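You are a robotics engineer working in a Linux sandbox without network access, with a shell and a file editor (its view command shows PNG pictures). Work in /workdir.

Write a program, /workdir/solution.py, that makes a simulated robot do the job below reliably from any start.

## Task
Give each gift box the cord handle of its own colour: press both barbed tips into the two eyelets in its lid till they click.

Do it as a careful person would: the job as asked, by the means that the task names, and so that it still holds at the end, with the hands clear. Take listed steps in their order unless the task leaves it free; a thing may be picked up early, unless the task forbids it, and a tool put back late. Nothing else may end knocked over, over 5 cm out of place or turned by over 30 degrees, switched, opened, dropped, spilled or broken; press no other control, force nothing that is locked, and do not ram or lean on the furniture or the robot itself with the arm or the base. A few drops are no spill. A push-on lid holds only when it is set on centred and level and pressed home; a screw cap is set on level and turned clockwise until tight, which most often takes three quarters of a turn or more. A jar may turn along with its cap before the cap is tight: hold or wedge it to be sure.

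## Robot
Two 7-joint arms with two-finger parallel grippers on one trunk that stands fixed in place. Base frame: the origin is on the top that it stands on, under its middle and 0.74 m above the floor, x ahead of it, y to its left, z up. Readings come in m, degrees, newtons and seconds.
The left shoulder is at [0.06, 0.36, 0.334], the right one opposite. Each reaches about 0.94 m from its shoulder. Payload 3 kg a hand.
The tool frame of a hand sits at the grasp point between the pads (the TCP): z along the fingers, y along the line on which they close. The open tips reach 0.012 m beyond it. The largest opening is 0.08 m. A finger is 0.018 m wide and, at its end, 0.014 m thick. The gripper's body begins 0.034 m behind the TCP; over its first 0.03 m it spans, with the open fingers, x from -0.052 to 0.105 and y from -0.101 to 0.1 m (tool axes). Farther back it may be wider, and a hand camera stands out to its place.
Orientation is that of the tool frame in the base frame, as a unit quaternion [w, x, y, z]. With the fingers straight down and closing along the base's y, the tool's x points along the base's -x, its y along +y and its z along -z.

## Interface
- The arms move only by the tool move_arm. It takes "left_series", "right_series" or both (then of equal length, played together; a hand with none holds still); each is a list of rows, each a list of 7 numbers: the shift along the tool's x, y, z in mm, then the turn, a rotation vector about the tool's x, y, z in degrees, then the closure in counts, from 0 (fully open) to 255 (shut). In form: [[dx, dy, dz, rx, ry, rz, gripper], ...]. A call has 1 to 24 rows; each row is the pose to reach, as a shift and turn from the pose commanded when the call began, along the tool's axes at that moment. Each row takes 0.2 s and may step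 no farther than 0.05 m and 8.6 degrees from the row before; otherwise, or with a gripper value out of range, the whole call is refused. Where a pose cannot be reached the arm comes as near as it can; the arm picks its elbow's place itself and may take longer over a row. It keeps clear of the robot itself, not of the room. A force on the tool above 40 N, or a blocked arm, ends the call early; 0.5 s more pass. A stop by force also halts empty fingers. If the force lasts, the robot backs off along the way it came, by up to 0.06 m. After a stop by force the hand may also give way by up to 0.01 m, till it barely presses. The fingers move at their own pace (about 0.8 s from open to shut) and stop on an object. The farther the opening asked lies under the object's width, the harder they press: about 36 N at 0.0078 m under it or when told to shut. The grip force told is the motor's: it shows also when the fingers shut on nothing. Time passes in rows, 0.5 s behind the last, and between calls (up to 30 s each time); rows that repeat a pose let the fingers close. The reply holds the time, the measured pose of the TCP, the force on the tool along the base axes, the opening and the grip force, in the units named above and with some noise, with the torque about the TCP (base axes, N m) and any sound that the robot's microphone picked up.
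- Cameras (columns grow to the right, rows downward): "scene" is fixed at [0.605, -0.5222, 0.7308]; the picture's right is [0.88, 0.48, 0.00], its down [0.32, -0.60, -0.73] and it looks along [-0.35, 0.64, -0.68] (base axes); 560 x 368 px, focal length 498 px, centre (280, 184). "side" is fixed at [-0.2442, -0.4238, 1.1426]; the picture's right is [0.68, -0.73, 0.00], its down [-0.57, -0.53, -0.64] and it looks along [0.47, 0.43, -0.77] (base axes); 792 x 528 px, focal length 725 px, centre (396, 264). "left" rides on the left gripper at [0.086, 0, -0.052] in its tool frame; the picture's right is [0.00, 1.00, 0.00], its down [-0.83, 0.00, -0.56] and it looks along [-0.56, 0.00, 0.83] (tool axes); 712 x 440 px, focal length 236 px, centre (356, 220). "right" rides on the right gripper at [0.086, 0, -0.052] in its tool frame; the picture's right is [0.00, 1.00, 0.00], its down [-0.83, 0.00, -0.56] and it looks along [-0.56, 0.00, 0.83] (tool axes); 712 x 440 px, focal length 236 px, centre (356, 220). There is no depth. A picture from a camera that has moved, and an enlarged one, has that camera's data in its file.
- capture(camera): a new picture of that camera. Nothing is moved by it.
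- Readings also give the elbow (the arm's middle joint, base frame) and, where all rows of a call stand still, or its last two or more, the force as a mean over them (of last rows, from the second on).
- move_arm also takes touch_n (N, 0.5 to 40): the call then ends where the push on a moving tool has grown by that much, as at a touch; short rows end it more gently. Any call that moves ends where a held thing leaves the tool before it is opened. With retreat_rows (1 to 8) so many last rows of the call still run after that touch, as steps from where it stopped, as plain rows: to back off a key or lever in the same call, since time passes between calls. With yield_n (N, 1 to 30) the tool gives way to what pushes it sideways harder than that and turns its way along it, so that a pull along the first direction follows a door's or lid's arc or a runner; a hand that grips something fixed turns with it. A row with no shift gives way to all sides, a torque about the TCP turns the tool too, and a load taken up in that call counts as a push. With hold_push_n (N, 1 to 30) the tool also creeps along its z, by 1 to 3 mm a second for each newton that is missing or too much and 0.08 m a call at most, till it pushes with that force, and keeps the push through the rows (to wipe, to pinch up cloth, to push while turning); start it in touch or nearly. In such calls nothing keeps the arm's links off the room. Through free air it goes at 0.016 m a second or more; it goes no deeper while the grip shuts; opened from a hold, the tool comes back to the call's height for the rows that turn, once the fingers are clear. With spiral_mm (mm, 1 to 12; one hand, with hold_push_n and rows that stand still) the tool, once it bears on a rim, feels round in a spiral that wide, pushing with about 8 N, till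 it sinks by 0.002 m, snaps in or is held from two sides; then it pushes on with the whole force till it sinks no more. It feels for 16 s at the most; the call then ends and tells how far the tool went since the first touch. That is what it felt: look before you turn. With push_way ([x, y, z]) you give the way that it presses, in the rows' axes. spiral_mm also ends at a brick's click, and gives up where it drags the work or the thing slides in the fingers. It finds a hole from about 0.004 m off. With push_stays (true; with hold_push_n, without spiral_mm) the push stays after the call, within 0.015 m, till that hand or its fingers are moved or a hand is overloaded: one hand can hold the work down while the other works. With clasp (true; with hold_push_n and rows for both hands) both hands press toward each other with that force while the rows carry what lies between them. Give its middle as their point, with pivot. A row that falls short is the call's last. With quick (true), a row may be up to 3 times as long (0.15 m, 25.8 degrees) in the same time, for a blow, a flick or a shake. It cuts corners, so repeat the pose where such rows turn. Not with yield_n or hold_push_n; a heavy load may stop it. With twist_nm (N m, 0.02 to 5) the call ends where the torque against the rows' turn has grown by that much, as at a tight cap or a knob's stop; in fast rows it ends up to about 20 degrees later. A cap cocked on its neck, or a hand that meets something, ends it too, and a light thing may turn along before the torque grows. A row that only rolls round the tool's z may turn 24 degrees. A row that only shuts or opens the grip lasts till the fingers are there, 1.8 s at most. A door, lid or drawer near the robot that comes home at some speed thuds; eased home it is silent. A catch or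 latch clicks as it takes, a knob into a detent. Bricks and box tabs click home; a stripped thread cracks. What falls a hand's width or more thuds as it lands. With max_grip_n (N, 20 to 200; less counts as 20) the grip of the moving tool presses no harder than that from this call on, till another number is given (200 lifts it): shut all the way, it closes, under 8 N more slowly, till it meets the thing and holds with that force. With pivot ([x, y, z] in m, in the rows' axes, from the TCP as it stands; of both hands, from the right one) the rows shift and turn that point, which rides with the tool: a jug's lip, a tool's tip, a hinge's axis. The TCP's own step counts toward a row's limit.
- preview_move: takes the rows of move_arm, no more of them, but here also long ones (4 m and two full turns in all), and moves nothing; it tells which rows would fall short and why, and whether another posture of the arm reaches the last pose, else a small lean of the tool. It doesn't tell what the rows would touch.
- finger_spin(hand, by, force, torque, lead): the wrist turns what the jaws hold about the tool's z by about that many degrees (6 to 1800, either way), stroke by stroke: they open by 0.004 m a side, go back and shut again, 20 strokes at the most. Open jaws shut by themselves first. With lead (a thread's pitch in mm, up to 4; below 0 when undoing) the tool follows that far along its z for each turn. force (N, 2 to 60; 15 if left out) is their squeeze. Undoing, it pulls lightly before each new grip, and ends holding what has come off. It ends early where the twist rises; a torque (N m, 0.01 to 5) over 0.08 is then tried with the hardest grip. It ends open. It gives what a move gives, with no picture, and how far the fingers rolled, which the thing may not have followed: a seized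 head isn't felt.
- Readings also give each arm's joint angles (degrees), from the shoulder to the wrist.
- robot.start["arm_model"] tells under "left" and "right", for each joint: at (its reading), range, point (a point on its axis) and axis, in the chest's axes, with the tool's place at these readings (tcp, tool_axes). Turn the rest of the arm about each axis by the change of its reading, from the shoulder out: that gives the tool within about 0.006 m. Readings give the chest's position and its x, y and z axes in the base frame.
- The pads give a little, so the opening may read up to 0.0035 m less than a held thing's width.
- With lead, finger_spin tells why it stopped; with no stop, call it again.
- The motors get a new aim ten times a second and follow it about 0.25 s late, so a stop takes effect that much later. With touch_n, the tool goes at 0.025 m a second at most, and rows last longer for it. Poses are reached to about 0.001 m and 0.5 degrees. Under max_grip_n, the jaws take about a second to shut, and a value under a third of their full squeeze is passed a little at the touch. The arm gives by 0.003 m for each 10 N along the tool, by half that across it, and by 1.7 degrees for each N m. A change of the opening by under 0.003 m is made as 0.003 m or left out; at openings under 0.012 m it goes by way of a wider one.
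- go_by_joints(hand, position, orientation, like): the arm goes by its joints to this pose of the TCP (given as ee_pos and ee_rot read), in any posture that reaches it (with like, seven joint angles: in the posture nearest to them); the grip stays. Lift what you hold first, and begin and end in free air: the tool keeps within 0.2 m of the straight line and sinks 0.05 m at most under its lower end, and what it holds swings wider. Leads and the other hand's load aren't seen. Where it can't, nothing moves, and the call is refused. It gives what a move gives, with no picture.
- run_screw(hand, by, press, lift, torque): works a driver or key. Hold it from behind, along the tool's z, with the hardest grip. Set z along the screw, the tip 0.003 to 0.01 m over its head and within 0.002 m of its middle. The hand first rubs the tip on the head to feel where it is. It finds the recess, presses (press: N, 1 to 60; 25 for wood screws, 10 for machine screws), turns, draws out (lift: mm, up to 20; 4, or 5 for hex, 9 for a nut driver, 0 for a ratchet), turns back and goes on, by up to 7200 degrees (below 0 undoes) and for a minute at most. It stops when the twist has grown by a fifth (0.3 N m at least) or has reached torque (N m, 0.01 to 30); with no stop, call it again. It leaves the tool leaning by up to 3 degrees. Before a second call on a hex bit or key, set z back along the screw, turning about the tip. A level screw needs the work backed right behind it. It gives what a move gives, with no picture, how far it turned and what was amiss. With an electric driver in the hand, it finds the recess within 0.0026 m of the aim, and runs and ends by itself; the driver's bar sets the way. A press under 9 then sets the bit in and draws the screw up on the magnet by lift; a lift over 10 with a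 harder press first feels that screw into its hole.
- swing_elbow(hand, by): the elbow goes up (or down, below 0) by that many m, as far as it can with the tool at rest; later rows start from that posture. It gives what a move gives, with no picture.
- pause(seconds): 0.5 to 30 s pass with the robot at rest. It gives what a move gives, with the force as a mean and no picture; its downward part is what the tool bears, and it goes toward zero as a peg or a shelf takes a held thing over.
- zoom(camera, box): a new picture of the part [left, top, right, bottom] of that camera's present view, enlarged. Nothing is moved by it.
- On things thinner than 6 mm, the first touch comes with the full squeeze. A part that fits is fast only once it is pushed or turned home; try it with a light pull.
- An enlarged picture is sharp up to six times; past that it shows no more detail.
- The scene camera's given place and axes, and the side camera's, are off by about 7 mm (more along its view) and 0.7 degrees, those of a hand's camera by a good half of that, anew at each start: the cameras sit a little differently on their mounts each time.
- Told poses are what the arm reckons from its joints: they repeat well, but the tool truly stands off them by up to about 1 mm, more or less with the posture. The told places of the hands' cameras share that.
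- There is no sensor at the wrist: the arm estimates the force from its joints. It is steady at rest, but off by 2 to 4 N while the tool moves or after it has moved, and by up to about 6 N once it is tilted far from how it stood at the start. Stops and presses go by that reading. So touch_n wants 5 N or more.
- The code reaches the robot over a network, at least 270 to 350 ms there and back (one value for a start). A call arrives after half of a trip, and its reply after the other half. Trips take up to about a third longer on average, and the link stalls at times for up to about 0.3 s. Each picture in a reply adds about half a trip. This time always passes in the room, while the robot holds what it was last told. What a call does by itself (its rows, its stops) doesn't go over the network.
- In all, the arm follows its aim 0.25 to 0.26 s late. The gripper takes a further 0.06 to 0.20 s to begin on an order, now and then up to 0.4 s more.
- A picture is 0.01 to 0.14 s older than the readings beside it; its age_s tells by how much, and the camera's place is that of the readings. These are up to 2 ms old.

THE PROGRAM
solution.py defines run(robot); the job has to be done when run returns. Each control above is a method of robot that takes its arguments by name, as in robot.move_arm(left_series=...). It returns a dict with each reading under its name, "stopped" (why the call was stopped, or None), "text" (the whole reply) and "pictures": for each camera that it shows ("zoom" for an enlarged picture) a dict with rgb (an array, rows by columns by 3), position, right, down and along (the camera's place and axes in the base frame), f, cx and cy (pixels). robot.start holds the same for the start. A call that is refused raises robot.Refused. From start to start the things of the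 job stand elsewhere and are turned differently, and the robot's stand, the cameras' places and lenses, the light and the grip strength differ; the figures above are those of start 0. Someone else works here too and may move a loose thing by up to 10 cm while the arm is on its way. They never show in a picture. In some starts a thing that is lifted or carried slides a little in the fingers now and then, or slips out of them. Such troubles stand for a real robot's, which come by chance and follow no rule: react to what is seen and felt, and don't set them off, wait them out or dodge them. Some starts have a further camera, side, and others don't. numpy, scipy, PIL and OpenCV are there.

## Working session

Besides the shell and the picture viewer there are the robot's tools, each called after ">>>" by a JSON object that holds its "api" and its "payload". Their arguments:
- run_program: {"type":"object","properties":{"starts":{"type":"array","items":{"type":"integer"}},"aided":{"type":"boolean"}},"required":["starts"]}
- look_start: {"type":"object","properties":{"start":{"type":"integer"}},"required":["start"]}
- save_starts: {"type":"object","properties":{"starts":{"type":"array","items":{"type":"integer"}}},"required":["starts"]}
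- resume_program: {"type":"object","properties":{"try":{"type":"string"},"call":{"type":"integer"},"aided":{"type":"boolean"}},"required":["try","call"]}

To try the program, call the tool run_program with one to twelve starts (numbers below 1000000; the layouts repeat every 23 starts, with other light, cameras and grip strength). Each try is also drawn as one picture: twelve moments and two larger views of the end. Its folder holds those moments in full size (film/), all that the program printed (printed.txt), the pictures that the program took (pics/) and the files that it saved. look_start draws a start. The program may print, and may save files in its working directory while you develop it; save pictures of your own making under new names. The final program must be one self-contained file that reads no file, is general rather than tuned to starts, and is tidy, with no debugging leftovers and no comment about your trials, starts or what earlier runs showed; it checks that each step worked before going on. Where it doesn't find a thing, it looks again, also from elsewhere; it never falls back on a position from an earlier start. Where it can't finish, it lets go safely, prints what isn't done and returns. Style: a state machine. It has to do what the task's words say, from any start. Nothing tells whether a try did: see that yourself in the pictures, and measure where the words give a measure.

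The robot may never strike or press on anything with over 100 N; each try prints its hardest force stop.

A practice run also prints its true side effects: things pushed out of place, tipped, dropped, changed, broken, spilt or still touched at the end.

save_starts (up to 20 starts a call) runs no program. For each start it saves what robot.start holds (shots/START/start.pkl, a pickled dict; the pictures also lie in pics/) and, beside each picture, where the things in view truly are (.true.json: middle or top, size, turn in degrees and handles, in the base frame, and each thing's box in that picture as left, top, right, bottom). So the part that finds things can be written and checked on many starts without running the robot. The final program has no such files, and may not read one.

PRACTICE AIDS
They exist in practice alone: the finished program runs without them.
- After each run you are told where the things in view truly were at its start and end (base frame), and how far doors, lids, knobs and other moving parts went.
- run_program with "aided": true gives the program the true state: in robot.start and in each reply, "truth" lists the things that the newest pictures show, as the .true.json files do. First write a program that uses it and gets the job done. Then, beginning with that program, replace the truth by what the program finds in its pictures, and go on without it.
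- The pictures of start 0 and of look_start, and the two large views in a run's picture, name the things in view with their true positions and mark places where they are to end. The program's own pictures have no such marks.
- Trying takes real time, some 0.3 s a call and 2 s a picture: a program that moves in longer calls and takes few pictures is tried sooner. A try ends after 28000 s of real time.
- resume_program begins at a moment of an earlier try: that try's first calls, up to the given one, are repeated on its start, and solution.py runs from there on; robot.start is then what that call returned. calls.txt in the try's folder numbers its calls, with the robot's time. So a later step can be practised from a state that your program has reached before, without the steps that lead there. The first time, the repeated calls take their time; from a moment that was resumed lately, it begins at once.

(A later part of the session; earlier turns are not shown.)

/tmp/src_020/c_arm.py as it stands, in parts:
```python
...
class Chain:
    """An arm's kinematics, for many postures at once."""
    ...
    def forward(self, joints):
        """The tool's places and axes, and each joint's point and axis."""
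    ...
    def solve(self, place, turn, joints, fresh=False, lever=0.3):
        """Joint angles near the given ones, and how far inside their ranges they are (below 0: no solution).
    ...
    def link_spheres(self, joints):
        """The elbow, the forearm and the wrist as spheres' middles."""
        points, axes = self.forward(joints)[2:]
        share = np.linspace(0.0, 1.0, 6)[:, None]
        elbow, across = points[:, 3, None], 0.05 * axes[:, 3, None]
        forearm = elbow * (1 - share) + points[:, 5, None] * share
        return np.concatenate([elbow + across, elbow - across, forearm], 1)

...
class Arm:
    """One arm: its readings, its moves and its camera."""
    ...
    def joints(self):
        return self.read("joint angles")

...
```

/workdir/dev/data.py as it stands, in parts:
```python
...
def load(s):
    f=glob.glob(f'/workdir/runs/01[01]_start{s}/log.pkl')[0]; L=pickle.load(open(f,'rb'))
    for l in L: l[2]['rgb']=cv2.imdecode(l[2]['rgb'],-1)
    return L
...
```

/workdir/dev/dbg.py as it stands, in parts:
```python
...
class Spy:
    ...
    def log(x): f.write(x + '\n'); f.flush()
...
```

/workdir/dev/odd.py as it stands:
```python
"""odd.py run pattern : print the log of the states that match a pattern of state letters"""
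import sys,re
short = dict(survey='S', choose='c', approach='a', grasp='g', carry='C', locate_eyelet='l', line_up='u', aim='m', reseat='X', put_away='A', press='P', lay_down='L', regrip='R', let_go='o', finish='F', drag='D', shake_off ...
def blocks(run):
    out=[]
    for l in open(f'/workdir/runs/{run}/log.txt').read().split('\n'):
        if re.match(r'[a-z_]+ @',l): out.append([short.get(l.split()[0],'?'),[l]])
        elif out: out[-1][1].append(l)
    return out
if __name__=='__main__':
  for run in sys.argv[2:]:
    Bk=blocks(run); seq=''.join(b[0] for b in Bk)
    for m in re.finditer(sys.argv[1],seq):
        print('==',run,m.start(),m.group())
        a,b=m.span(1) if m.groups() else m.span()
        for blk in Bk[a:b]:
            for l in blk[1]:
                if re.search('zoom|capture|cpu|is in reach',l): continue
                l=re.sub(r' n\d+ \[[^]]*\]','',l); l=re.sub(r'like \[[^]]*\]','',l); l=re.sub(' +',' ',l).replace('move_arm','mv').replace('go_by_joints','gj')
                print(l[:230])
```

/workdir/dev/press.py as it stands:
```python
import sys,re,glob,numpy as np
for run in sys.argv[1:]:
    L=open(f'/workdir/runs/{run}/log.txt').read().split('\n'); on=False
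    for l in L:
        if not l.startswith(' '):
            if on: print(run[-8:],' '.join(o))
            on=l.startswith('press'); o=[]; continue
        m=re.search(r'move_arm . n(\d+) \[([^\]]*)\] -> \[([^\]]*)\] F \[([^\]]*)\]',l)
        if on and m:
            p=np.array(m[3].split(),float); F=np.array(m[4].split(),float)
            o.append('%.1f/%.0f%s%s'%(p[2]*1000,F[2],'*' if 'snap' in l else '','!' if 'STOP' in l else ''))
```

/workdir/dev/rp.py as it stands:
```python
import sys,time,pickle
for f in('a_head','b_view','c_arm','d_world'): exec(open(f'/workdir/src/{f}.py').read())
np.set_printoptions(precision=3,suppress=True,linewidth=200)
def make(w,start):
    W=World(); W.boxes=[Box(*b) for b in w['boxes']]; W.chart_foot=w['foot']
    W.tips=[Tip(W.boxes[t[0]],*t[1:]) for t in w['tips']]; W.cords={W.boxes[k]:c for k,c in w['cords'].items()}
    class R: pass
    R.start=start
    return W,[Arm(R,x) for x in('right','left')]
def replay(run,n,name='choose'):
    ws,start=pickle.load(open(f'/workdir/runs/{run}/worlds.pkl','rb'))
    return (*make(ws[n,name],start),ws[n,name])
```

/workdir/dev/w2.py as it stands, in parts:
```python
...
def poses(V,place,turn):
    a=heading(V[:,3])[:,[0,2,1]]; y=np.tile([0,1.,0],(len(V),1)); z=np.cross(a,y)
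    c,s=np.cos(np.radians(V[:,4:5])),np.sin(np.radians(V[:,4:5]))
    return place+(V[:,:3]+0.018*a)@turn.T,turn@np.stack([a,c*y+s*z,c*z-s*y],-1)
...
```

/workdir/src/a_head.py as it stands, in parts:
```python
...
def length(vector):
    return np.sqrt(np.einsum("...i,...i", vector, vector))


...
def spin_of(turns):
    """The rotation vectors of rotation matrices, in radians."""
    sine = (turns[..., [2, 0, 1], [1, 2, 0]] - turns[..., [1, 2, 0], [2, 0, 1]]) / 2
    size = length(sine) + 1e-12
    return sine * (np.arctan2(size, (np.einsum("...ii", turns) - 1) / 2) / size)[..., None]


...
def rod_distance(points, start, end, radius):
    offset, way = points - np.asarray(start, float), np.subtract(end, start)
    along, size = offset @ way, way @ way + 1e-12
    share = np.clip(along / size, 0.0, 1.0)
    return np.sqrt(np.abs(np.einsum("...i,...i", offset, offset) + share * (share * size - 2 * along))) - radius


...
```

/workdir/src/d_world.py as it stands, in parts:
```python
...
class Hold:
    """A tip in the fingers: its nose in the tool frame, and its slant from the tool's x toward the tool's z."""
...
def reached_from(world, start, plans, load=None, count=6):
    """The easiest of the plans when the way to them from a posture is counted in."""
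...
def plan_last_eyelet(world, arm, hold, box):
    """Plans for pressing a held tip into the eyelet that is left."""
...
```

View /workdir/runs/021_start23/film.png

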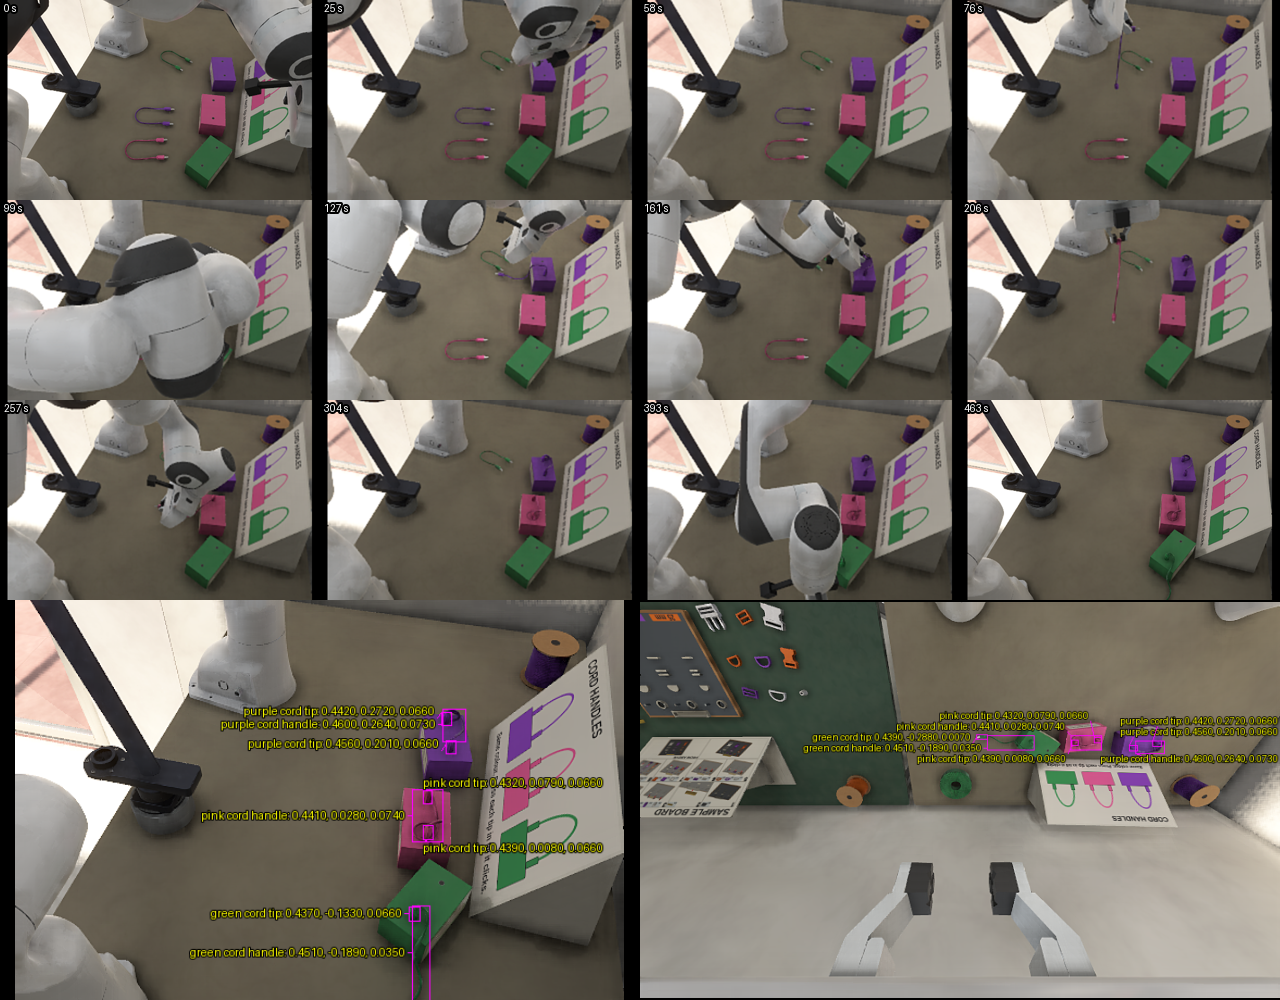

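```bash
cd /workdir && grep -h "robot's body\|meet" runs/0*/log.txt | cut -c1-330 | head -20; cat > dev/pole.py <<'E'
import sys,re,glob; sys.path.insert(0,'/workdir/dev')
from rp import *
rows=[]
for d in sorted(glob.glob('/workdir/runs/02*')):
    try: ws,start=pickle.load(open(d+'/worlds.pkl','rb'))
    except Exception: continue
    class R: pass
    R.start=start
    arms={x[0]:Arm(R,x) for x in('right','left')}
    for l in open(d+'/log.txt'):
        m=re.search(r'#(\d+) \S+ (move_arm|go_by_joints) (.) .* q \[([^\]]*)\]',l)
        if m:
            q=np.array(m[4].split(),float); a=arms[m[3]]
            S=a.chain.link_spheres(q[None])[0]; P=a.chain.forward(q[None])[2][0]
            dd=rod_distance(S,(0,0,0.1),(-0.17,0,0.8),0.03)
            rows.append((dd.min()-0.065,d[-7:],m[1],m[3],q,P[2],P[3],S[dd.argmin()],'STOP' in l))
rows.sort(key=lambda r:r[0])
for r in rows[:25]: print('%.3f'%r[0],*r[1:])
E
python dev/pole.py
```

```text
    #48 89.2 preview_move l left hand would fall short: row 1, 2, 3, 4, 5, 6 (row 1: the arm would meet the other arm; short by 0.009 m and 1.0 degrees; another posture of the arm reaches 
    #52 93.5 preview_move l left hand would fall short: row 1, 2, 3, 4, 5, 6 (row 1: the arm would meet the other arm; short by 0.037 m and 3.0 degrees; another posture of the arm reaches 
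    #194 313.1 preview_move l left hand would fall short: row 1, 2, 3 (row 1: the arm would meet the other arm; short by 0.12 m and 0.0 degrees; no clear posture reaches the last pose from h
    #196 316.5 preview_move l left hand would fall short: row 1, 2, 3 (row 1: the arm would meet the other arm; short by 0.104 m and 0.0 degrees; another posture of the arm reaches the last 
    #198 320.6 preview_move l left hand would fall short: row 1, 2, 3 (row 1: the arm would meet the other arm; short by 0.12 m and 0.0 degrees; no clear posture reaches the last pose from h
    #200 324.0 preview_move l left hand would fall short: row 1, 2, 3 (row 1: the arm would meet the other arm; short by 0.103 m and 0.0 degrees; another posture of the arm reaches the last 
    #202 328.1 preview_move l left hand would fall short: row 1, 2, 3 (row 1: the arm would meet the other arm; short by 0.122 m and 0.0 degrees; no clear posture reaches the last pose from 
    #204 331.5 preview_move l left hand would fall short: row 1, 2, 3 (row 1: the arm would meet the other arm; short by 0.103 m and 0.0 degrees; another posture of the arm reaches the last 
    #206 335.6 preview_move l left hand would fall short: row 1, 2, 3 (row 1: the arm would meet the other arm; short by 0.12 m and 0.0 degrees; no clear posture reaches the last pose from h
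    #208 338.9 preview_move l left hand would fall short: row 1, 2, 3 (row 1: the arm would meet the other arm; short by 0.104 m and 0.0 degrees; another posture of the arm reaches the last 
    #137 329.0 preview_move l left hand would fall short: row 4, 5, 6 (row 4: the arm would meet the robot's body; short by 0.029 m and 2.0 degrees; another posture of the arm reaches the last pose)
    #115 204.8 preview_move l left hand would fall short: row 2 (row 2: the arm would meet the robot's body; short by 0.009 m and 0.0 degrees; another posture of the arm reaches the last pose)
    #85 149.6 preview_move l left hand would fall short: row 2 (row 2: the arm would meet the robot's body; short by 0.01 m and 0.0 degrees; another posture of the arm reaches the last pose)
    #109 182.6 preview_move r right hand would fall short: row 1, 2, 3 (row 1: the arm would meet the other arm; short by 0.064 m and 0.0 degrees; another posture of the arm reaches the last pose)
    #268 440.4 move_arm l n3 [ 18.4   0.1  16.3  -0.1  -0.   -0.1 255. ] -> [ 0.4519 -0.0893  0.0944] F [-1.3  1.6 -5.3] w 0.0112 q [107.  55. -42. 115. 104. -12. -31.] STOPPED stopped in row 3 (left hand): the arm was blocked (upper arm on the robot's body); the commanded pose is now the measured one
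    #248 414.5 move_arm r n1 [ 11.9   0.6  21.5   0.1   0.2   0.1 255. ] -> [0.176  0.08   0.0265] F [0.1 0.9 0.1] w 0.0110 q [124.  33. -42. 145. -19.   9. 106.] STOPPED stopped in row 1 (right hand): the arm was blocked (arm near the robot's body); the commanded pose is now the measured one
    #32 58.9 preview_move r right hand would fall short: row 1, 2, 3 (row 1: the arm would meet the other arm; short by 0.071 m and 0.0 degrees; another posture of the arm reaches the last pose)
-0.011 start34 226 l [ -63.  -54.  117.  132.  145.   43. -112.] [-0.056  0.132  0.52 ] [-0.     0.079  0.49 ] [-0.033  0.066  0.454] False
-0.010 start34 224 l [ -62.  -53.  117.  132.  144.   42. -111.] [-0.058  0.137  0.524] [-0.004  0.083  0.494] [-0.037  0.07   0.459] False
-0.009 start23 268 l [107.  55. -42. 115. 104. -12. -31.] [-0.016  0.112  0.515] [0.027 0.063 0.465] [-0.014  0.055  0.438] True
-0.009 _start2 116 l [107.  54. -40. 115. 105. -14. -32.] [-0.015  0.115  0.52 ] [0.025 0.064 0.469] [-0.017  0.058  0.443] False
-0.008 _start6 165 l [112.  54. -54. 116. -14.  28. 104.] [-0.036  0.123  0.52 ] [0.015 0.072 0.481] [-0.021  0.061  0.448] False
-0.008 start34 225 l [ -63.  -53.  117.  132.  145.   43. -112.] [-0.054  0.135  0.524] [0.001 0.082 0.494] [-0.032  0.068  0.459] False
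-0.008 _start6 202 r [ -65.  -53.  121.  124.  141.   37. -108.] [-0.047 -0.131  0.524] [ 0.007 -0.078  0.49 ] [-0.027 -0.066  0.456] False
-0.008 _start6 203 r [ -65.  -53.  121.  124.  141.   37. -108.] [-0.047 -0.131  0.524] [ 0.007 -0.078  0.49 ] [-0.027 -0.066  0.456] False
-0.008 _start6 204 r [ -65.  -53.  121.  124.  142.   37. -108.] [-0.047 -0.131  0.524] [ 0.007 -0.078  0.49 ] [-0.027 -0.066  0.456] False
-0.008 start25 100 l [106.  54. -38. 116.  98. -15. -26.] [-0.011  0.114  0.52 ] [0.028 0.064 0.467] [-0.015  0.057  0.442] False
-0.008 _start2 117 l [106.  54. -38. 117.  96. -15. -23.] [-0.01   0.114  0.52 ] [0.028 0.063 0.467] [-0.015  0.057  0.442] False
-0.008 _start2 122 l [106.  54. -38. 119.  90. -16. -16.] [-0.01   0.114  0.52 ] [0.028 0.063 0.467] [-0.015  0.057  0.442] False
-0.008 _start2 123 l [106.  54. -38. 119.  90. -16. -16.] [-0.01   0.114  0.52 ] [0.028 0.063 0.467] [-0.015  0.057  0.442] False
-0.007 start29 257 l [110.  55. -52. 115. -15.  28. 106.] [-0.028  0.117  0.515] [0.023 0.067 0.474] [-0.014  0.056  0.441] False
-0.007 start29 259 l [110.  55. -52. 115. -15.  28. 106.] [-0.028  0.117  0.515] [0.023 0.067 0.474] [-0.014  0.056  0.441] False
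-0.007 start25 97 l [106.  54. -39. 114. 106. -15. -34.] [-0.011  0.114  0.52 ] [0.029 0.064 0.468] [-0.013  0.057  0.442] False
-0.007 start25 98 l [106.  54. -39. 114. 106. -15. -34.] [-0.011  0.114  0.52 ] [0.029 0.064 0.468] [-0.013  0.057  0.442] False
-0.007 start25 99 l [106.  54. -39. 114. 106. -14. -34.] [-0.011  0.114  0.52 ] [0.029 0.064 0.468] [-0.013  0.057  0.442] False
-0.007 start25 105 l [106.  54. -39. 119.  87. -14. -13.] [-0.011  0.114  0.52 ] [0.029 0.064 0.468] [-0.013  0.057  0.442] False
-0.007 start30 107 r [109.  55. -50. 111. -26.  17. 103.] [-0.024 -0.115  0.515] [ 0.026 -0.066  0.472] [-0.012 -0.056  0.44 ] False
-0.007 start30 108 r [109.  55. -50. 111. -26.  17. 103.] [-0.024 -0.115  0.515] [ 0.026 -0.066  0.472] [-0.012 -0.056  0.44 ] False
-0.007 start30 109 r [109.  55. -50. 111. -26.  17. 103.] [-0.024 -0.115  0.515] [ 0.026 -0.066  0.472] [-0.012 -0.056  0.44 ] False
-0.007 start30 110 r [109.  55. -50. 111. -26.  17. 103.] [-0.024 -0.115  0.515] [ 0.026 -0.066  0.472] [-0.012 -0.056  0.44 ] False
-0.007 _start6 167 l [111.  54. -53. 115. -16.  28. 106.] [-0.032  0.121  0.52 ] [0.019 0.071 0.48 ] [-0.017  0.059  0.447] False
-0.007 _start6 168 l [111.  54. -53. 115. -16.  28. 106.] [-0.032  0.121  0.52 ] [0.019 0.071 0.48 ] [-0.017  0.059  0.447] False
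```

```bash
cd /workdir && cat > dev/elbow.py <<'E'
import sys,re,glob; sys.path.insert(0,'/workdir/dev')
from rp import *
D=[]
for d in sorted(glob.glob('/workdir/runs/02*')):
    try: ws,start=pickle.load(open(d+'/worlds.pkl','rb'))
    except Exception: continue
    class R: pass
    R.start=start
    arms={x[0]:Arm(R,x) for x in('right','left')}; last={}; st=''
    for l in open(d+'/log.txt'):
        if not l.startswith(' '): st=l.split()[0]
        m=re.search(r'#(\d+) \S+ (move_arm|go_by_joints) (.) (n\d+)?.* q \[([^\]]*)\]',l)
        if m:
            q=np.array(m[5].split(),float); a=arms[m[3]]
            if m[2]=='move_arm' and m[3] in last and np.abs(q-last[m[3]]).max()>4: D.append((d[-7:],m[1],st,a,last[m[3]],q,int(m[4][1:])))
            last[m[3]]=q
pickle.dump([(r,n,st,a.side,q0,q1,k,a.chain.__dict__) for r,n,st,a,q0,q1,k in D],open('/tmp/elb.pkl','wb'))
def clear(a,q): return rod_distance(a.chain.link_spheres(q[None])[0],(0,0,0.1),(-0.17,0,0.8),0.03).min()-0.065
out=[]
for r,n,st,a,q0,q1,k in D:
    p,t=a.chain.forward(q1[None])[:2]
    q,_=a.chain.solve(p,t,q0[None]); q=q[0]
    out.append((clear(a,q1),clear(a,q),clear(a,q0),r,n,st,a.side[0],q0,q1,np.round(q)))
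out.sort(key=lambda o:o[0]-o[1] if o[0]<0.03 else 1)
print(len(out),sum(o[0]<0 for o in out),sum(o[0]<0.01 for o in out),sum(o[0]<0.02 for o in out))
for o in out[:30]: print('true %.3f pred %.3f from %.3f'%o[:3],*o[3:])
print(arms['l'].chain.low,arms['l'].chain.high)
E
python dev/elbow.py
```

```text
1472 9 20 34
true 0.004 pred 0.259 from 0.194 start34 217 locate_eyelet l [ 47. -21.  16. 146.   8.  44.  -2.] [ -61.  -49.  114.  132.  136.   40. -107.] [ 31.  31.  13. 141. -14. -36.  -5.]
true -0.005 pred 0.197 from 0.217 _start6 197 locate_eyelet r [ 80. -19. -16. 144.  -9.  43.  10.] [ -62.  -51.  118.  126.  138.   35. -106.] [ 60.  34. -14. 135. -22. -38.  14.]
true 0.004 pred 0.026 from 0.043 start29 246 locate_eyelet l [111.  39. -54. 117. -28.  36. 108.] [112.  50. -55. 116. -16.  31. 104.] [107.  46. -50. 115. -26.  33. 110.]
true 0.004 pred 0.026 from 0.043 _start6 160 locate_eyelet l [111.  39. -54. 117. -28.  36. 107.] [112.  50. -55. 116. -16.  30. 104.] [107.  46. -50. 115. -26.  32. 110.]
true 0.016 pred 0.029 from 0.036 start10 87 aim l [103.  47. -49. 112. -31.  25. 106.] [105.  52. -50. 112. -24.  22. 103.] [102.  50. -47. 111. -30.  23. 107.]
true 0.030 pred 0.043 from 0.038 _start2 168 let_go r [ 97.  62. -54.  99. -66. -13. 119.] [106.  49. -57. 117. -44. -11.  92.] [103.  48. -57. 111. -71.  -9. 117.]
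true 0.013 pred 0.025 from 0.034 start25 252 aim r [103.  47. -48. 111. -30.  26. 106.] [105.  53. -50. 110. -24.  24. 104.] [102.  51. -47. 110. -30.  25. 108.]
true 0.013 pred 0.024 from 0.029 _start2 194 aim r [104.  48. -49. 111. -30.  26. 106.] [105.  53. -50. 110. -24.  24. 104.] [103.  51. -48. 110. -29.  25. 107.]
true 0.016 pred 0.026 from 0.044 start34 267 locate_eyelet l [109.  40. -53. 116. -32.  29. 104.] [109.  48. -52. 115. -25.  24. 104.] [107.  46. -50. 115. -30.  25. 107.]
true 0.022 pred 0.032 from 0.052 start32 226 aim r [ 99.  46. -47. 112. -50.  10. 107.] [103.  54. -52. 111. -45.   6. 109.] [101.  52. -50. 110. -51.   8. 113.]
true -0.001 pred 0.008 from 0.016 start34 270 aim l [109.  48. -52. 115. -25.  24. 104.] [110.  53. -53. 114. -20.  22. 102.] [108.  51. -51. 114. -25.  23. 105.]
true 0.018 pred 0.026 from 0.036 start33 100 aim l [104.  46. -50. 113. -31.  25. 106.] [105.  51. -50. 112. -27.  23. 105.] [103.  50. -48. 112. -31.  24. 107.]
true 0.001 pred 0.008 from 0.019 start30 100 aim r [108.  47. -50. 113. -33.  20. 105.] [109.  52. -50. 112. -29.  18. 103.] [107.  51. -48. 112. -33.  19. 106.]
true 0.001 pred 0.007 from -0.007 start29 260 let_go l [110.  55. -52. 115. -15.  28. 106.] [120.  48. -59. 118. -13.  35. 102.] [118.  46. -57. 118. -17.  36. 105.]
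true 0.000 pred 0.006 from -0.004 _start6 173 let_go l [110.  54. -53. 115. -15.  28. 106.] [121.  48. -59. 118. -13.  35. 103.] [119.  46. -57. 118. -17.  36. 105.]
true 0.025 pred 0.029 from -0.009 start23 269 carry l [107.  55. -42. 115. 104. -12. -31.] [102.  48. -40. 113. 101. -22. -39.] [101.  47. -39. 113.  99. -23. -38.]
true 0.019 pred 0.023 from 0.040 start30 97 locate_eyelet r [109.  40. -50. 114. -36.  24. 102.] [108.  47. -50. 113. -33.  20. 105.] [107.  46. -49. 113. -35.  21. 106.]
true -0.001 pred 0.003 from -0.008 _start2 125 reseat l [106.  54. -38. 119.  90. -16. -16.] [104.  53. -36. 117.  96. -16. -25.] [103.  52. -35. 117.  94. -17. -24.]
true 0.029 pred 0.030 from 0.039 start31 325 locate_eyelet r [ 127.   38.  -68.  122. -145.   -5. -168.] [ 120.   40.  -59.  122. -145.    1. -166.] [ 120.   40.  -59.  122. -144.    1. -167.]
true 0.006 pred 0.007 from 0.000 start32 237 let_go r [106.  59. -54. 112. -32.   2. 101.] [116.  48. -60. 121. -33.   7.  99.] [116.  48. -60. 121. -34.   7. 100.]
true 0.010 pred 0.011 from 0.007 start33 112 let_go l [106.  55. -52. 112. -20.  20. 102.] [116.  46. -57. 117. -21.  27. 101.] [116.  46. -57. 117. -22.  27. 101.]
true 0.028 pred 0.029 from 0.046 start33 259 locate_eyelet r [101.  44. -45. 103. -29.  36. 101.] [101.  51. -45. 102. -29.  32. 106.] [101.  51. -45. 102. -29.  32. 106.]
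true -0.009 pred -0.008 from 0.021 start23 268 aim l [102.  48. -37. 114. 108. -18. -41.] [107.  55. -42. 115. 104. -12. -31.] [107.  55. -42. 114. 108. -12. -35.]
true 0.011 pred 0.012 from 0.008 _start2 204 let_go r [105.  55. -50. 110. -22.  22. 103.] [114.  46. -54. 114. -23.  29. 102.] [114.  46. -54. 114. -23.  29. 102.]
true 0.019 pred 0.019 from 0.000 _start6 174 let_go l [121.  48. -59. 118. -13.  35. 103.] [125.  43. -64. 118. -15.  40. 100.] [125.  43. -64. 118. -15.  40. 100.]
true 0.004 pred 0.005 from -0.007 start34 281 let_go l [109.  56. -52. 114. -20.  21. 103.] [118.  47. -57. 118. -21.  27. 102.] [118.  47. -57. 118. -21.  27. 102.]
true 0.023 pred 0.024 from 0.030 start34 405 let_go r [ 98.  59. -49. 102. -40.  -0.  99.] [107.  48. -53. 113. -42.   3.  98.] [107.  48. -53. 113. -42.   3.  98.]
true 0.016 pred 0.016 from 0.067 start25 92 locate_eyelet l [ 95.  37. -28. 112. 113. -27. -55.] [103.  48. -36. 115. 107. -19. -40.] [103.  48. -36. 115. 107. -19. -40.]
true -0.004 pred -0.004 from 0.021 _start2 113 aim l [102.  47. -35. 114. 108. -20. -42.] [106.  53. -39. 114. 108. -16. -36.] [106.  53. -39. 114. 107. -16. -35.]
true 0.026 pred 0.026 from 0.029 start31 328 aim r [ 120.   40.  -59.  122. -145.    1. -166.] [ 116.   41.  -54.  122. -146.    4. -165.] [ 116.   41.  -54.  122. -146.    4. -165.]
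[-164.  -99. -164.    6. -164.  -33. -209.] [164.  99. 164. 174. 164. 179. 119.]
```

```bash
cd /workdir && grep -E "#(25[5-9]|26[0-8]) " runs/021_start23/log.txt | cut -c1-260; cat > /tmp/t.py <<'E'
import sys; sys.path.insert(0,'/workdir/dev')
from rp import *
W,arms,w=replay('021_start23',254,'carry')
arm=arms[1]; hold=Hold(*w['hold']); box=W.boxes[w['box']]
def clear(a,q): return rod_distance(a.chain.link_spheres(q),(0,0,0.1),(-0.17,0,0.8),0.03).min(1)-0.065
for a in arms:
  ps=plan_last_eyelet(W,a,hold,box)
  for p in ps[:8]: print(a.side,'%.2f'%p.cost,p.poses[0,3],clear(a,p.joints),np.round(p.joints[0]),np.round(p.joints[2]))
ps=reached_from(W,np.array([53,41,5,94,50,56,59.]),plan_last_eyelet(W,arm,hold,box),box,10)
for p in ps[:8]: print('%.2f'%p.cost,p.poses[0,3],clear(arm,p.joints),np.round(p.joints[0]),np.round(p.joints[2]))
E
python /tmp/t.py
```

```text
    #255 424.0 move_arm l n3 [ 54.2  -0.  -58.3  -0.    0.   -0.  255. ] -> [ 0.3406 -0.2678  0.1288] F [-0.5  0.1  2.8] w 0.0109 q [53. 41.  5. 94. 50. 56. 59.]
    #256 424.0 zoom l
    #257 427.7 go_by_joints l like [ 73.  23. -11. 121.  79.  14.   4.] -> [ 0.3965 -0.1778  0.1702] F [-0.1 -1.5 -0.2] w 0.0112 q [ 70.  22.  -9. 121.  78.  13.   5.]
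    #258 go_by_joints REFUSED it found no way there; nothing moved
    #259 429.8 go_by_joints l like [ 81.  30. -17. 117.  92.  -7. -23.] -> [ 0.4405 -0.1416  0.1566] F [ 2.7 -0.8  0.4] w 0.0112 q [ 79.  29. -15. 118.  89.  -8. -21.]
    #260 431.6 go_by_joints l like [ 91.  37. -25. 114. 106. -27. -51.] -> [ 0.4519 -0.0885  0.1709] F [ 0.   0.8 -0.6] w 0.0112 q [ 95.  38. -31. 113. 112. -25. -55.]
    #261 431.6 preview_move l every row is in reach
    #262 431.6 zoom l
    #263 431.6 capture l
    #264 431.6 zoom l
    #265 435.6 move_arm l n3 [ 39.5  -1.6  35.2   0.   -0.1  -0.2 255. ] -> [ 0.4509 -0.0901  0.1192] F [-1.1  1.9 -1.6] w 0.0112 q [102.  48. -37. 114. 108. -18. -41.]
    #266 435.6 zoom l
    #267 435.6 zoom l
    #268 440.4 move_arm l n3 [ 18.4   0.1  16.3  -0.1  -0.   -0.1 255. ] -> [ 0.4519 -0.0893  0.0944] F [-1.3  1.6 -5.3] w 0.0112 q [107.  55. -42. 115. 104. -12. -31.] STOPPED stopped in row 3 (left hand): the arm was blocked (upper arm on the robot's body); 
right 1.56 0.0 [0.051 0.049 0.049 0.029] [ 120.   40.  -80.  134. -152.   -5. -152.] [ 107.   44.  -62.  134. -149.    5. -149.]
right 2.25 -10.0 [0.073 0.04  0.051 0.041] [106.  32. -45. 138. 104. -24. -30.] [ 96.  44. -34. 143.  69. -26.  13.]
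right 2.36 20.0 [0.262 0.262 0.265 0.258] [  37.    2.   -5.  145. -146.   16. -204.] [  36.   16.   -1.  143. -156.   28. -191.]
left 0.61 -30.0 [0.152 0.151 0.149 0.158] [  87.   24.  -41.  119. -140.    3. -196.] [  76.   34.  -27.  117. -150.   12. -183.]
left 2.00 -20.0 [0.054 0.051 0.05  0.035] [ 108.   42.  -62.  112. -150.   -8. -162.] [ 100.   48.  -50.  111. -149.    1. -160.]
left 2.37 -10.0 [0.079 0.033 0.024 0.038] [ 91.  37. -25. 114. 106. -27. -51.] [ 97.  51. -31. 119.  81. -21. -13.]
left 2.48 -40.0 [0.232 0.236 0.239 0.233] [  48.   19.   -2.  121. -150.    7. -206.] [  44.   30.    4.  119. -158.   17. -197.]
left 2.80 -40.0 [0.061 0.03  0.012 0.042] [ 110.   35.  -55.  122.  144.   10. -110.] [ 108.   50.  -52.  120.  155.   19. -111.]
3.17 -10.0 [0.079 0.033 0.024 0.038] [ 91.  37. -25. 114. 106. -27. -51.] [ 97.  51. -31. 119.  81. -21. -13.]
4.05 -40.0 [0.061 0.03  0.012 0.042] [ 110.   35.  -55.  122.  144.   10. -110.] [ 108.   50.  -52.  120.  155.   19. -111.]
30.55 -30.0 [0.152 0.151 0.149 0.158] [  87.   24.  -41.  119. -140.    3. -196.] [  76.   34.  -27.  117. -150.   12. -183.]
30.91 -20.0 [0.054 0.051 0.05  0.035] [ 108.   42.  -62.  112. -150.   -8. -162.] [ 100.   48.  -50.  111. -149.    1. -160.]
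34.79 -40.0 [0.232 0.236 0.239 0.233] [  48.   19.   -2.  121. -150.    7. -206.] [  44.   30.    4.  119. -158.   17. -197.]
```

```bash
cd /workdir && cat > dev/elbow2.py <<'E'
import sys; sys.path.insert(0,'/workdir/dev')
from rp import *
D=pickle.load(open('/tmp/elb.pkl','rb'))
def mk(d): c=Chain.__new__(Chain); c.__dict__.update(d); return c
def solve(self, place, turn, joints, zone, gain, its=7, cap=16, lever=0.3):
    middle, span = (self.low + self.high) / 2, (self.high - self.low) / 2
    for left in range(its, 0, -1):
        at, tool, points, axes = self.forward(joints)
        error = np.c_[place - at, lever * spin_of(turn @ tool.transpose(0, 2, 1))]
        slope = np.concatenate([np.cross(axes, at[:, None] - points), lever * axes], 2)
        wish = gain*np.radians(np.sign(middle - joints) * np.clip(np.abs(joints - middle) - span + zone, 0, cap))*(left>2)
        error_left = error - np.einsum("nj,njk->nk", wish, slope)
        inner = slope.transpose(0, 2, 1) @ slope + 1e-4 * np.eye(6)
        step = wish + (slope @ np.linalg.solve(inner, error_left[..., None]))[..., 0]
        joints = joints + np.degrees(step * np.minimum(1.0, 0.6 / (np.abs(step).max(1, keepdims=True) + 1e-9)))
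    return joints
sel=[]
for r,n,st,side,q0,q1,k,d in D:
    c=mk(d); m=min((np.minimum(q-c.low,c.high-q)).min() for q in(q0,q1))
    if np.abs(q1-q0).max()<80: sel.append((c,q0,q1,m,r,n,k))
print(len(sel),sum(s[3]<22 for s in sel))
for near in (1,0):
  S=[s for s in sel if (s[3]<22)==near][:250]
  for zone,gain in ((0,0),(12,1),(15,.5),(15,1),(17,.5),(17,1),(20,.3),(20,1),(25,.2)) if near else ((0,0),):
    E=[]
    for c,q0,q1,m,r,n,k in S:
        p,t=c.forward(q1[None])[:2]; q=solve(c,p,t,q0[None],zone,gain)
        E.append(length(c.forward(q)[2][0,3]-c.forward(q1[None])[2][0,3]))
    print(near,zone,gain,np.percentile(np.array(E)*1000,[50,75,90,95,99,100]))
E
python dev/elbow2.py
```

```text
1423 606
1 0 0 [  2.119   6.907  18.877  30.177  58.07  351.151]
1 12 1 [  2.465   7.663  17.02   25.926  53.332 306.854]
1 15 0.5 [  2.434   7.04   16.315  23.621  55.319 328.082]
1 15 1 [  2.898   8.301  16.985  26.632  53.314 306.854]
1 17 0.5 [  2.69    7.308  15.423  23.835  55.022 328.082]
1 17 1 [  3.333   9.042  19.06   27.534  53.306 306.854]
1 20 0.3 [  2.777   7.017  15.403  23.056  58.462 337.12 ]
1 20 1 [  4.558  10.519  24.152  31.192  55.693 306.854]
1 25 0.2 [  3.15    6.736  15.38   22.7    58.493 341.715]
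0 0 0 [ 1.074  2.485  5.238  9.379 21.964 37.172]
```

```bash
cd /workdir && python dev/odd.py '(ClumPmPmP)' 021_start34 | cut -c1-170 | head -90; grep "mounts" runs/021_start34/log.txt; python dev/press.py 021_start34
```

```text
== 021_start34 7 ClumPmPmP
carry @71.2 #41
 #42 75.2 mv r -> [0.2392 0.1221 0.34 ] F [ 1.6 1.7 -1.4] w 0.0117 q [ 76. -4. 6. 126. -46. 70. -64.]
 hold [17.4651 -0.6525 26.2339] 42.9 -> [17.7282 -0.195 26.5597] 42.9
 #44 82.3 gj r -> [ 0.3636 -0.3153 0.3204] F [0. 2.3 1.4] w 0.0117 q [-34. -57. 33. 161. 40. 74. -97.]
 plan right hue 123 cost 3.2 first [ 0.363 -0.315 0.32 70. 12.05 ] last [ 0.436 -0.205 0.145 70. 47.05 ] about 0
locate_eyelet @82.3 #45
 hold [17.7282 -0.195 26.5597] 42.9 -> [17.2034 -0.915 25.915 ] 42.9
 #49 88.7 mv r -> [ 0.4517 -0.1563 0.1186] F [-0.9 0.4 1.2] w 0.0117 q [ -23. 9. 45. 150. 108. 30. -153.]
 boxes -70 [0.4541 0.2234] 63.3 [0 0] m0; -16 [0.4612 0.0307] 86.3 [0 0] m0; 123 [ 0.4497 -0.1154] 99.3 [0 0] m0
line_up @88.7 #49
 hold [17.2034 -0.915 25.915 ] 42.9 -> [16.8518 -1.2975 25.476 ] 42.9
 boxes -70 [0.4541 0.2234] 63.3 [0 0] m0; -16 [0.4612 0.0307] 86.3 [0 0] m0; 123 [ 0.4497 -0.1154] 99.3 [0 0] m0
aim @88.7 #51
 #52 91.8 mv r -> [ 0.4518 -0.1581 0.0947] F [-0.2 1.1 1.7] w 0.0117 q [ -25. 16. 45. 148. 111. 27. -160.]
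 hold [16.8518 -1.2975 25.476 ] 42.9 -> [16.0373 -0.9478 26.2273] 41.9
press @91.8 #53
 #54 94.3 mv r -> [ 0.4523 -0.157 0.0895] F [-0.1 1.5 3.9] w 0.0117 q [ -25. 17. 45. 148. 112. 27. -162.]
 #55 95.5 mv r -> [ 0.4524 -0.1572 0.0892] F [-1.4 1.5 13. ] w 0.0117 q [ -25. 18. 44. 148. 112. 27. -162.]
 #56 96.8 mv r -> [ 0.4525 -0.1573 0.0891] F [-2.1 1.4 17.3] w 0.0117 q [ -25. 18. 44. 148. 112. 27. -162.]
 #57 98.1 mv r -> [ 0.4521 -0.1577 0.0945] F [-0.4 0.9 1.5] w 0.0117 q [ -25. 16. 45. 148. 111. 27. -160.]
aim @98.1 #57
 #58 99.2 mv r -> [ 0.4509 -0.1607 0.0946] F [-0.7 2. 0.3] w 0.0117 q [ -25. 16. 45. 149. 112. 28. -162.]
 hold [16.0373 -0.9478 26.2273] 41.9 -> [16.2511 -0.8428 26.4965] 41.9
press @99.2 #59
 #60 101.7 mv r -> [ 0.451 -0.1605 0.0893] F [-1. 1. 7.8] w 0.0117 q [ -25. 17. 44. 148. 113. 28. -163.]
 #61 102.9 mv r -> [ 0.451 -0.1606 0.0892] F [-1.8 2.7 13.7] w 0.0117 q [ -25. 17. 44. 148. 113. 29. -164.]
 #62 104.2 mv r -> [ 0.4511 -0.1607 0.0892] F [-2.9 2.9 21. ] w 0.0117 q [ -25. 17. 44. 148. 113. 29. -164.]
 #63 105.4 mv r -> [ 0.4509 -0.1612 0.0937] F [-1. 1.6 0.2] w 0.0117 q [ -25. 16. 44. 149. 112. 29. -162.]
aim @105.4 #63
 #64 106.5 mv r -> [ 0.4524 -0.1559 0.0948] F [-0.4 1.1 1. ] w 0.0117 q [ -25. 16. 44. 148. 112. 28. -161.]
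 hold [16.2511 -0.8428 26.4965] 41.9 -> [15.9857 -1.0603 26.1645] 41.9
press @106.5 #65
 #66 108.9 mv r -> [ 0.4529 -0.1564 0.0892] F [-0.4 1.4 5. ] w 0.0117 q [ -24. 18. 44. 148. 112. 28. -163.]
 #67 110.1 mv r -> [ 0.453 -0.1565 0.089 ] F [-2.8 2.1 10.1] w 0.0117 q [ -24. 18. 44. 148. 112. 28. -163.]
 #68 111.4 mv r -> [ 0.4531 -0.1565 0.0889] F [-2.8 1.6 17.2] w 0.0117 q [ -24. 18. 44. 148. 112. 28. -163.]
 #69 112.6 mv r -> [ 0.452 -0.1563 0.0943] F [-1.1 1. 0.2] w 0.0117 q [ -24. 16. 44. 148. 112. 28. -161.]
== 021_start34 82 ClumPmPmP
carry @470.8 #296
 #297 474.8 mv r -> [0.3272 0.0632 0.3411] F [ 1. 0.6 -3. ] w 0.0114 q [ 65. -10. 5. 133. -49. 61. -70.]
 hold [16.7724 -0.105 29.0247] 42.8 -> [16.8485 -0.4425 29.1159] 42.8
 #299 479.5 gj r -> [0.2934 0.1386 0.3508] F [-1. 0. -0.8] w 0.0114 q [ 98. -4. -30. 122. -15. 56. -36.]
 #300 481.6 gj r -> [0.2601 0.2138 0.3203] F [ 0.4 0.6 -0.3] w 0.0114 q [138. 14. -69. 117. 15. 47. 1.]
 plan right hue -70 cost 2.0 first [ 0.26 0.213 0.32 60. 12.245] last [ 0.411 0.145 0.146 60. 47.245] about 0
locate_eyelet @481.6 #301
 hold [16.8485 -0.4425 29.1159] 42.8 -> [16.0866 -1.095 28.205 ] 42.8
 #305 488.4 mv r -> [0.4285 0.1779 0.1197] F [-1.9 0. 0.9] w 0.0114 q [ 25. 43. 38. 126. 24. -33. -42.]
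 boxes -70 [0.4506 0.2193] 62.3 [0 0] m0; -16 [0.4592 0.0313] 85.2 [1 1] m1; 123 [ 0.447 -0.1219] 99.7 [1 1] m3
line_up @488.4 #305
 hold [16.0866 -1.095 28.205 ] 42.8 -> [16.5298 -0.7275 28.7469] 42.8
 boxes -70 [0.4506 0.2193] 62.3 [0 0] m0; -16 [0.4592 0.0313] 85.2 [1 1] m1; 123 [ 0.447 -0.1219] 99.7 [1 1] m3
aim @488.4 #307
 #308 491.6 mv r -> [0.428 0.1801 0.0965] F [-0.8 0.5 1. ] w 0.0114 q [ 36. 42. 22. 125. 8. -33. -22.]
 hold [16.5298 -0.7275 28.7469] 42.8 -> [16.5138 -1.4775 28.7276] 42.8
press @491.6 #309
 #310 494.0 mv r -> [0.4284 0.1799 0.0896] F [0. 0.6 0.7] w 0.0114 q [ 44. 42. 12. 125. 0. -33. -11.]
 #311 495.4 mv r -> [0.4284 0.18 0.089 ] F [-0.1 1.4 2.1] w 0.0114 q [ 44. 42. 12. 125. 0. -33. -11.]
 #312 496.6 mv r -> [0.4285 0.1801 0.089 ] F [-1. 0.6 6.1] w 0.0114 q [ 42. 42. 14. 125. 3. -33. -14.]
 #313 497.9 mv r -> [0.4285 0.18 0.0891] F [-1.9 -1. 10.8] w 0.0114 q [ 44. 42. 12. 125. 1. -33. -11.]
 #314 499.2 mv r -> [0.4287 0.1807 0.097 ] F [-0.7 0.8 -0.3] w 0.0114 q [ 44. 40. 12. 126. 1. -32. -11.]
aim @499.2 #314
 #315 500.2 mv r -> [0.4273 0.1773 0.097 ] F [-0.6 1.9 0.8] w 0.0114 q [ 43. 40. 12. 126. 0. -33. -11.]
 hold [16.5138 -1.4775 28.7276] 42.8 -> [16.2786 -1.1325 28.4437] 42.8
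press @500.2 #316
 #317 502.5 mv r -> [0.4271 0.1773 0.0953] F [-0.4 1.8 0.8] w 0.0114 q [ 43. 41. 12. 126. 0. -33. -11.]
 #318 503.7 mv r -> [0.4271 0.177 0.1011] F [-0.4 0.6 0.4] w 0.0114 q [ 43. 40. 13. 126. 0. -32. -11.]
aim @503.7 #318
 #319 504.9 mv r -> [0.429 0.1818 0.0961] F [-0.6 0.2 1.3] w 0.0114 q [ 43. 41. 12. 125. 0. -32. -11.]
 hold [16.2786 -1.1325 28.4437] 42.8 -> [16.223 -0.885 28.3761] 42.8
press @504.9 #320
 #321 507.3 mv r -> [0.4289 0.1817 0.0902] F [-1.3 0.5 1.4] w 0.0114 q [ 44. 42. 12. 125. 0. -33. -11.]
 #322 508.6 mv r -> [0.4292 0.1816 0.0892] F [-1.2 1.7 4.1] w 0.0114 q [ 44. 42. 12. 125. 0. -33. -11.]
 #323 509.9 mv r -> [0.4296 0.182 0.0892] F [-3.7 1.6 8.3] w 0.0114 q [ 43. 42. 12. 125. -0. -33. -11.]
 #324 511.2 mv r -> [0.4297 0.182 0.0893] F [-3. -0.4 12.2] w 0.0114 q [ 46. 42. 9. 125. -3. -33. -7.]
 #325 512.4 mv r -> [0.4295 0.1821 0.0959] F [-0.1 1.1 0.6] w 0.0114 q [ 46. 40. 9. 125. -3. -32. -7.]
== 021_start34 103 ClumPmPmP
carry @567.0 #365
 #366 570.9 mv r -> [0.2908 0.2238 0.3402] F [-2. 0.8 0.7] w 0.0114 q [ 56. 13. 2. 106. 48. 67. 72.]
 hold [18.8511 -0.6825 25.657 ] 41.5 -> [19.1078 0. 25.9719] 41.5
 #368 576.2 gj r -> [0.301 0.3108 0.3194] F [ 0.3 -0.3 -0.2] w 0.0114 q [ 75. 26. -3. 88. -11. 59. 57.]
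 plan right hue -70 cost 2.7 first [ 0.301 0.311 0.32 20. 13.531] last [ 0.423 0.236 0.145 20. 48.531] about 1
locate_eyelet @576.2 #369
 hold [19.1078 0. 25.9719] 41.5 -> [18.8023 -0.51 25.6001] 41.5
 #373 582.3 mv r -> [0.4602 0.25 0.1202] F [-0.6 0.5 -0.6] w 0.0114 q [ 93. 49. -42. 102. -56. 6. 106.]
 boxes -70 [0.4492 0.22 ] 62.2 [0 0] m1; -16 [0.4592 0.0313] 85.2 [1 1] m1; 123 [ 0.447 -0.1219] 99.7 [1 1] m3
line_up @582.3 #373
 hold [18.8023 -0.51 25.6001] 41.5 -> [18.6721 -0.585 25.4401] 41.5
 boxes -70 [0.4492 0.22 ] 62.2 [0 0] m1; -16 [0.4592 0.0313] 85.2 [1 1] m1; 123 [ 0.447 -0.1219] 99.7 [1 1] m3
aim @582.3 #375
 #376 585.5 mv r -> [0.4589 0.2504 0.0953] F [0.6 1.4 0.9] w 0.0114 q [ 96. 55. -46. 102. -51. 3. 105.]
  mounts [ -0.8791   0.6171  -2.922   -2.6314 -14.6382  26.7352] [ 2.1947  4.4337  2.8814  4.0392 10.7445 -0.0748]
_start34 89.5/4 89.2/13 89.1/17 94.5/2
_start34 89.3/8 89.2/14 89.2/21 93.7/0
_start34 89.2/5 89.0/10 88.9/17 94.3/0
_start34 89.0/6 88.9/14 88.9/21 94.0/1
_start34 88.8/5 88.7/10 88.5/17 93.9/0
_start34 89.2/7 89.1/13 93.7/1
_start34 89.0/6 88.9/14 94.1/1
_start34 89.2/7 89.0/13 88.8/20 94.0/0
_start34 89.3/7 89.3/13 93.1/1
_start34 89.0/3 88.0/6 85.5/5 84.6/8 83.1/13 78.5/11* 78.5/17 78.5/8
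_start34 88.5/2 87.3/4 86.1/7 83.5/9 82.6/13 78.0/12* 78.0/17 78.0/5
_start34 92.4/1 91.4/5 90.5/7 87.6/6 86.1/12 82.1/9* 81.5/14 81.6/4
_start34 88.4/-1 87.1/2 85.9/5 83.4/6 82.4/10 78.1/7* 77.5/11 77.6/2
_start34 89.6/1 89.0/2 89.0/6 89.1/11 97.0/-0
_start34 95.3/1 101.1/0
_start34 90.2/1 89.2/4 89.2/8 89.3/12 95.9/1
_start34 92.5/1 92.5/1 100.2/0
_start34 89.5/3 89.1/6 89.0/9 89.0/14 95.2/0
_start34 90.7/1 89.0/1 88.8/4 88.8/8 88.8/8 92.2/0
_start34 93.3/8 95.3/0
_start34 93.2/6 95.7/-1
_start34 93.1/6 96.0/-0
_start34 93.0/7 94.9/-1
_start34 90.8/4 89.8/6 87.6/5 86.5/10 85.5/14 81.2/12* 81.2/16 81.2/6
_start34 88.3/2 86.3/2 86.1/6 86.0/14 85.9/22 85.8/28 86.0/4
_start34 82.1/12 82.0/16 82.0/22 81.9/29 82.1/4
_start34 83.6/16 83.6/19 83.5/24 83.7/4
```

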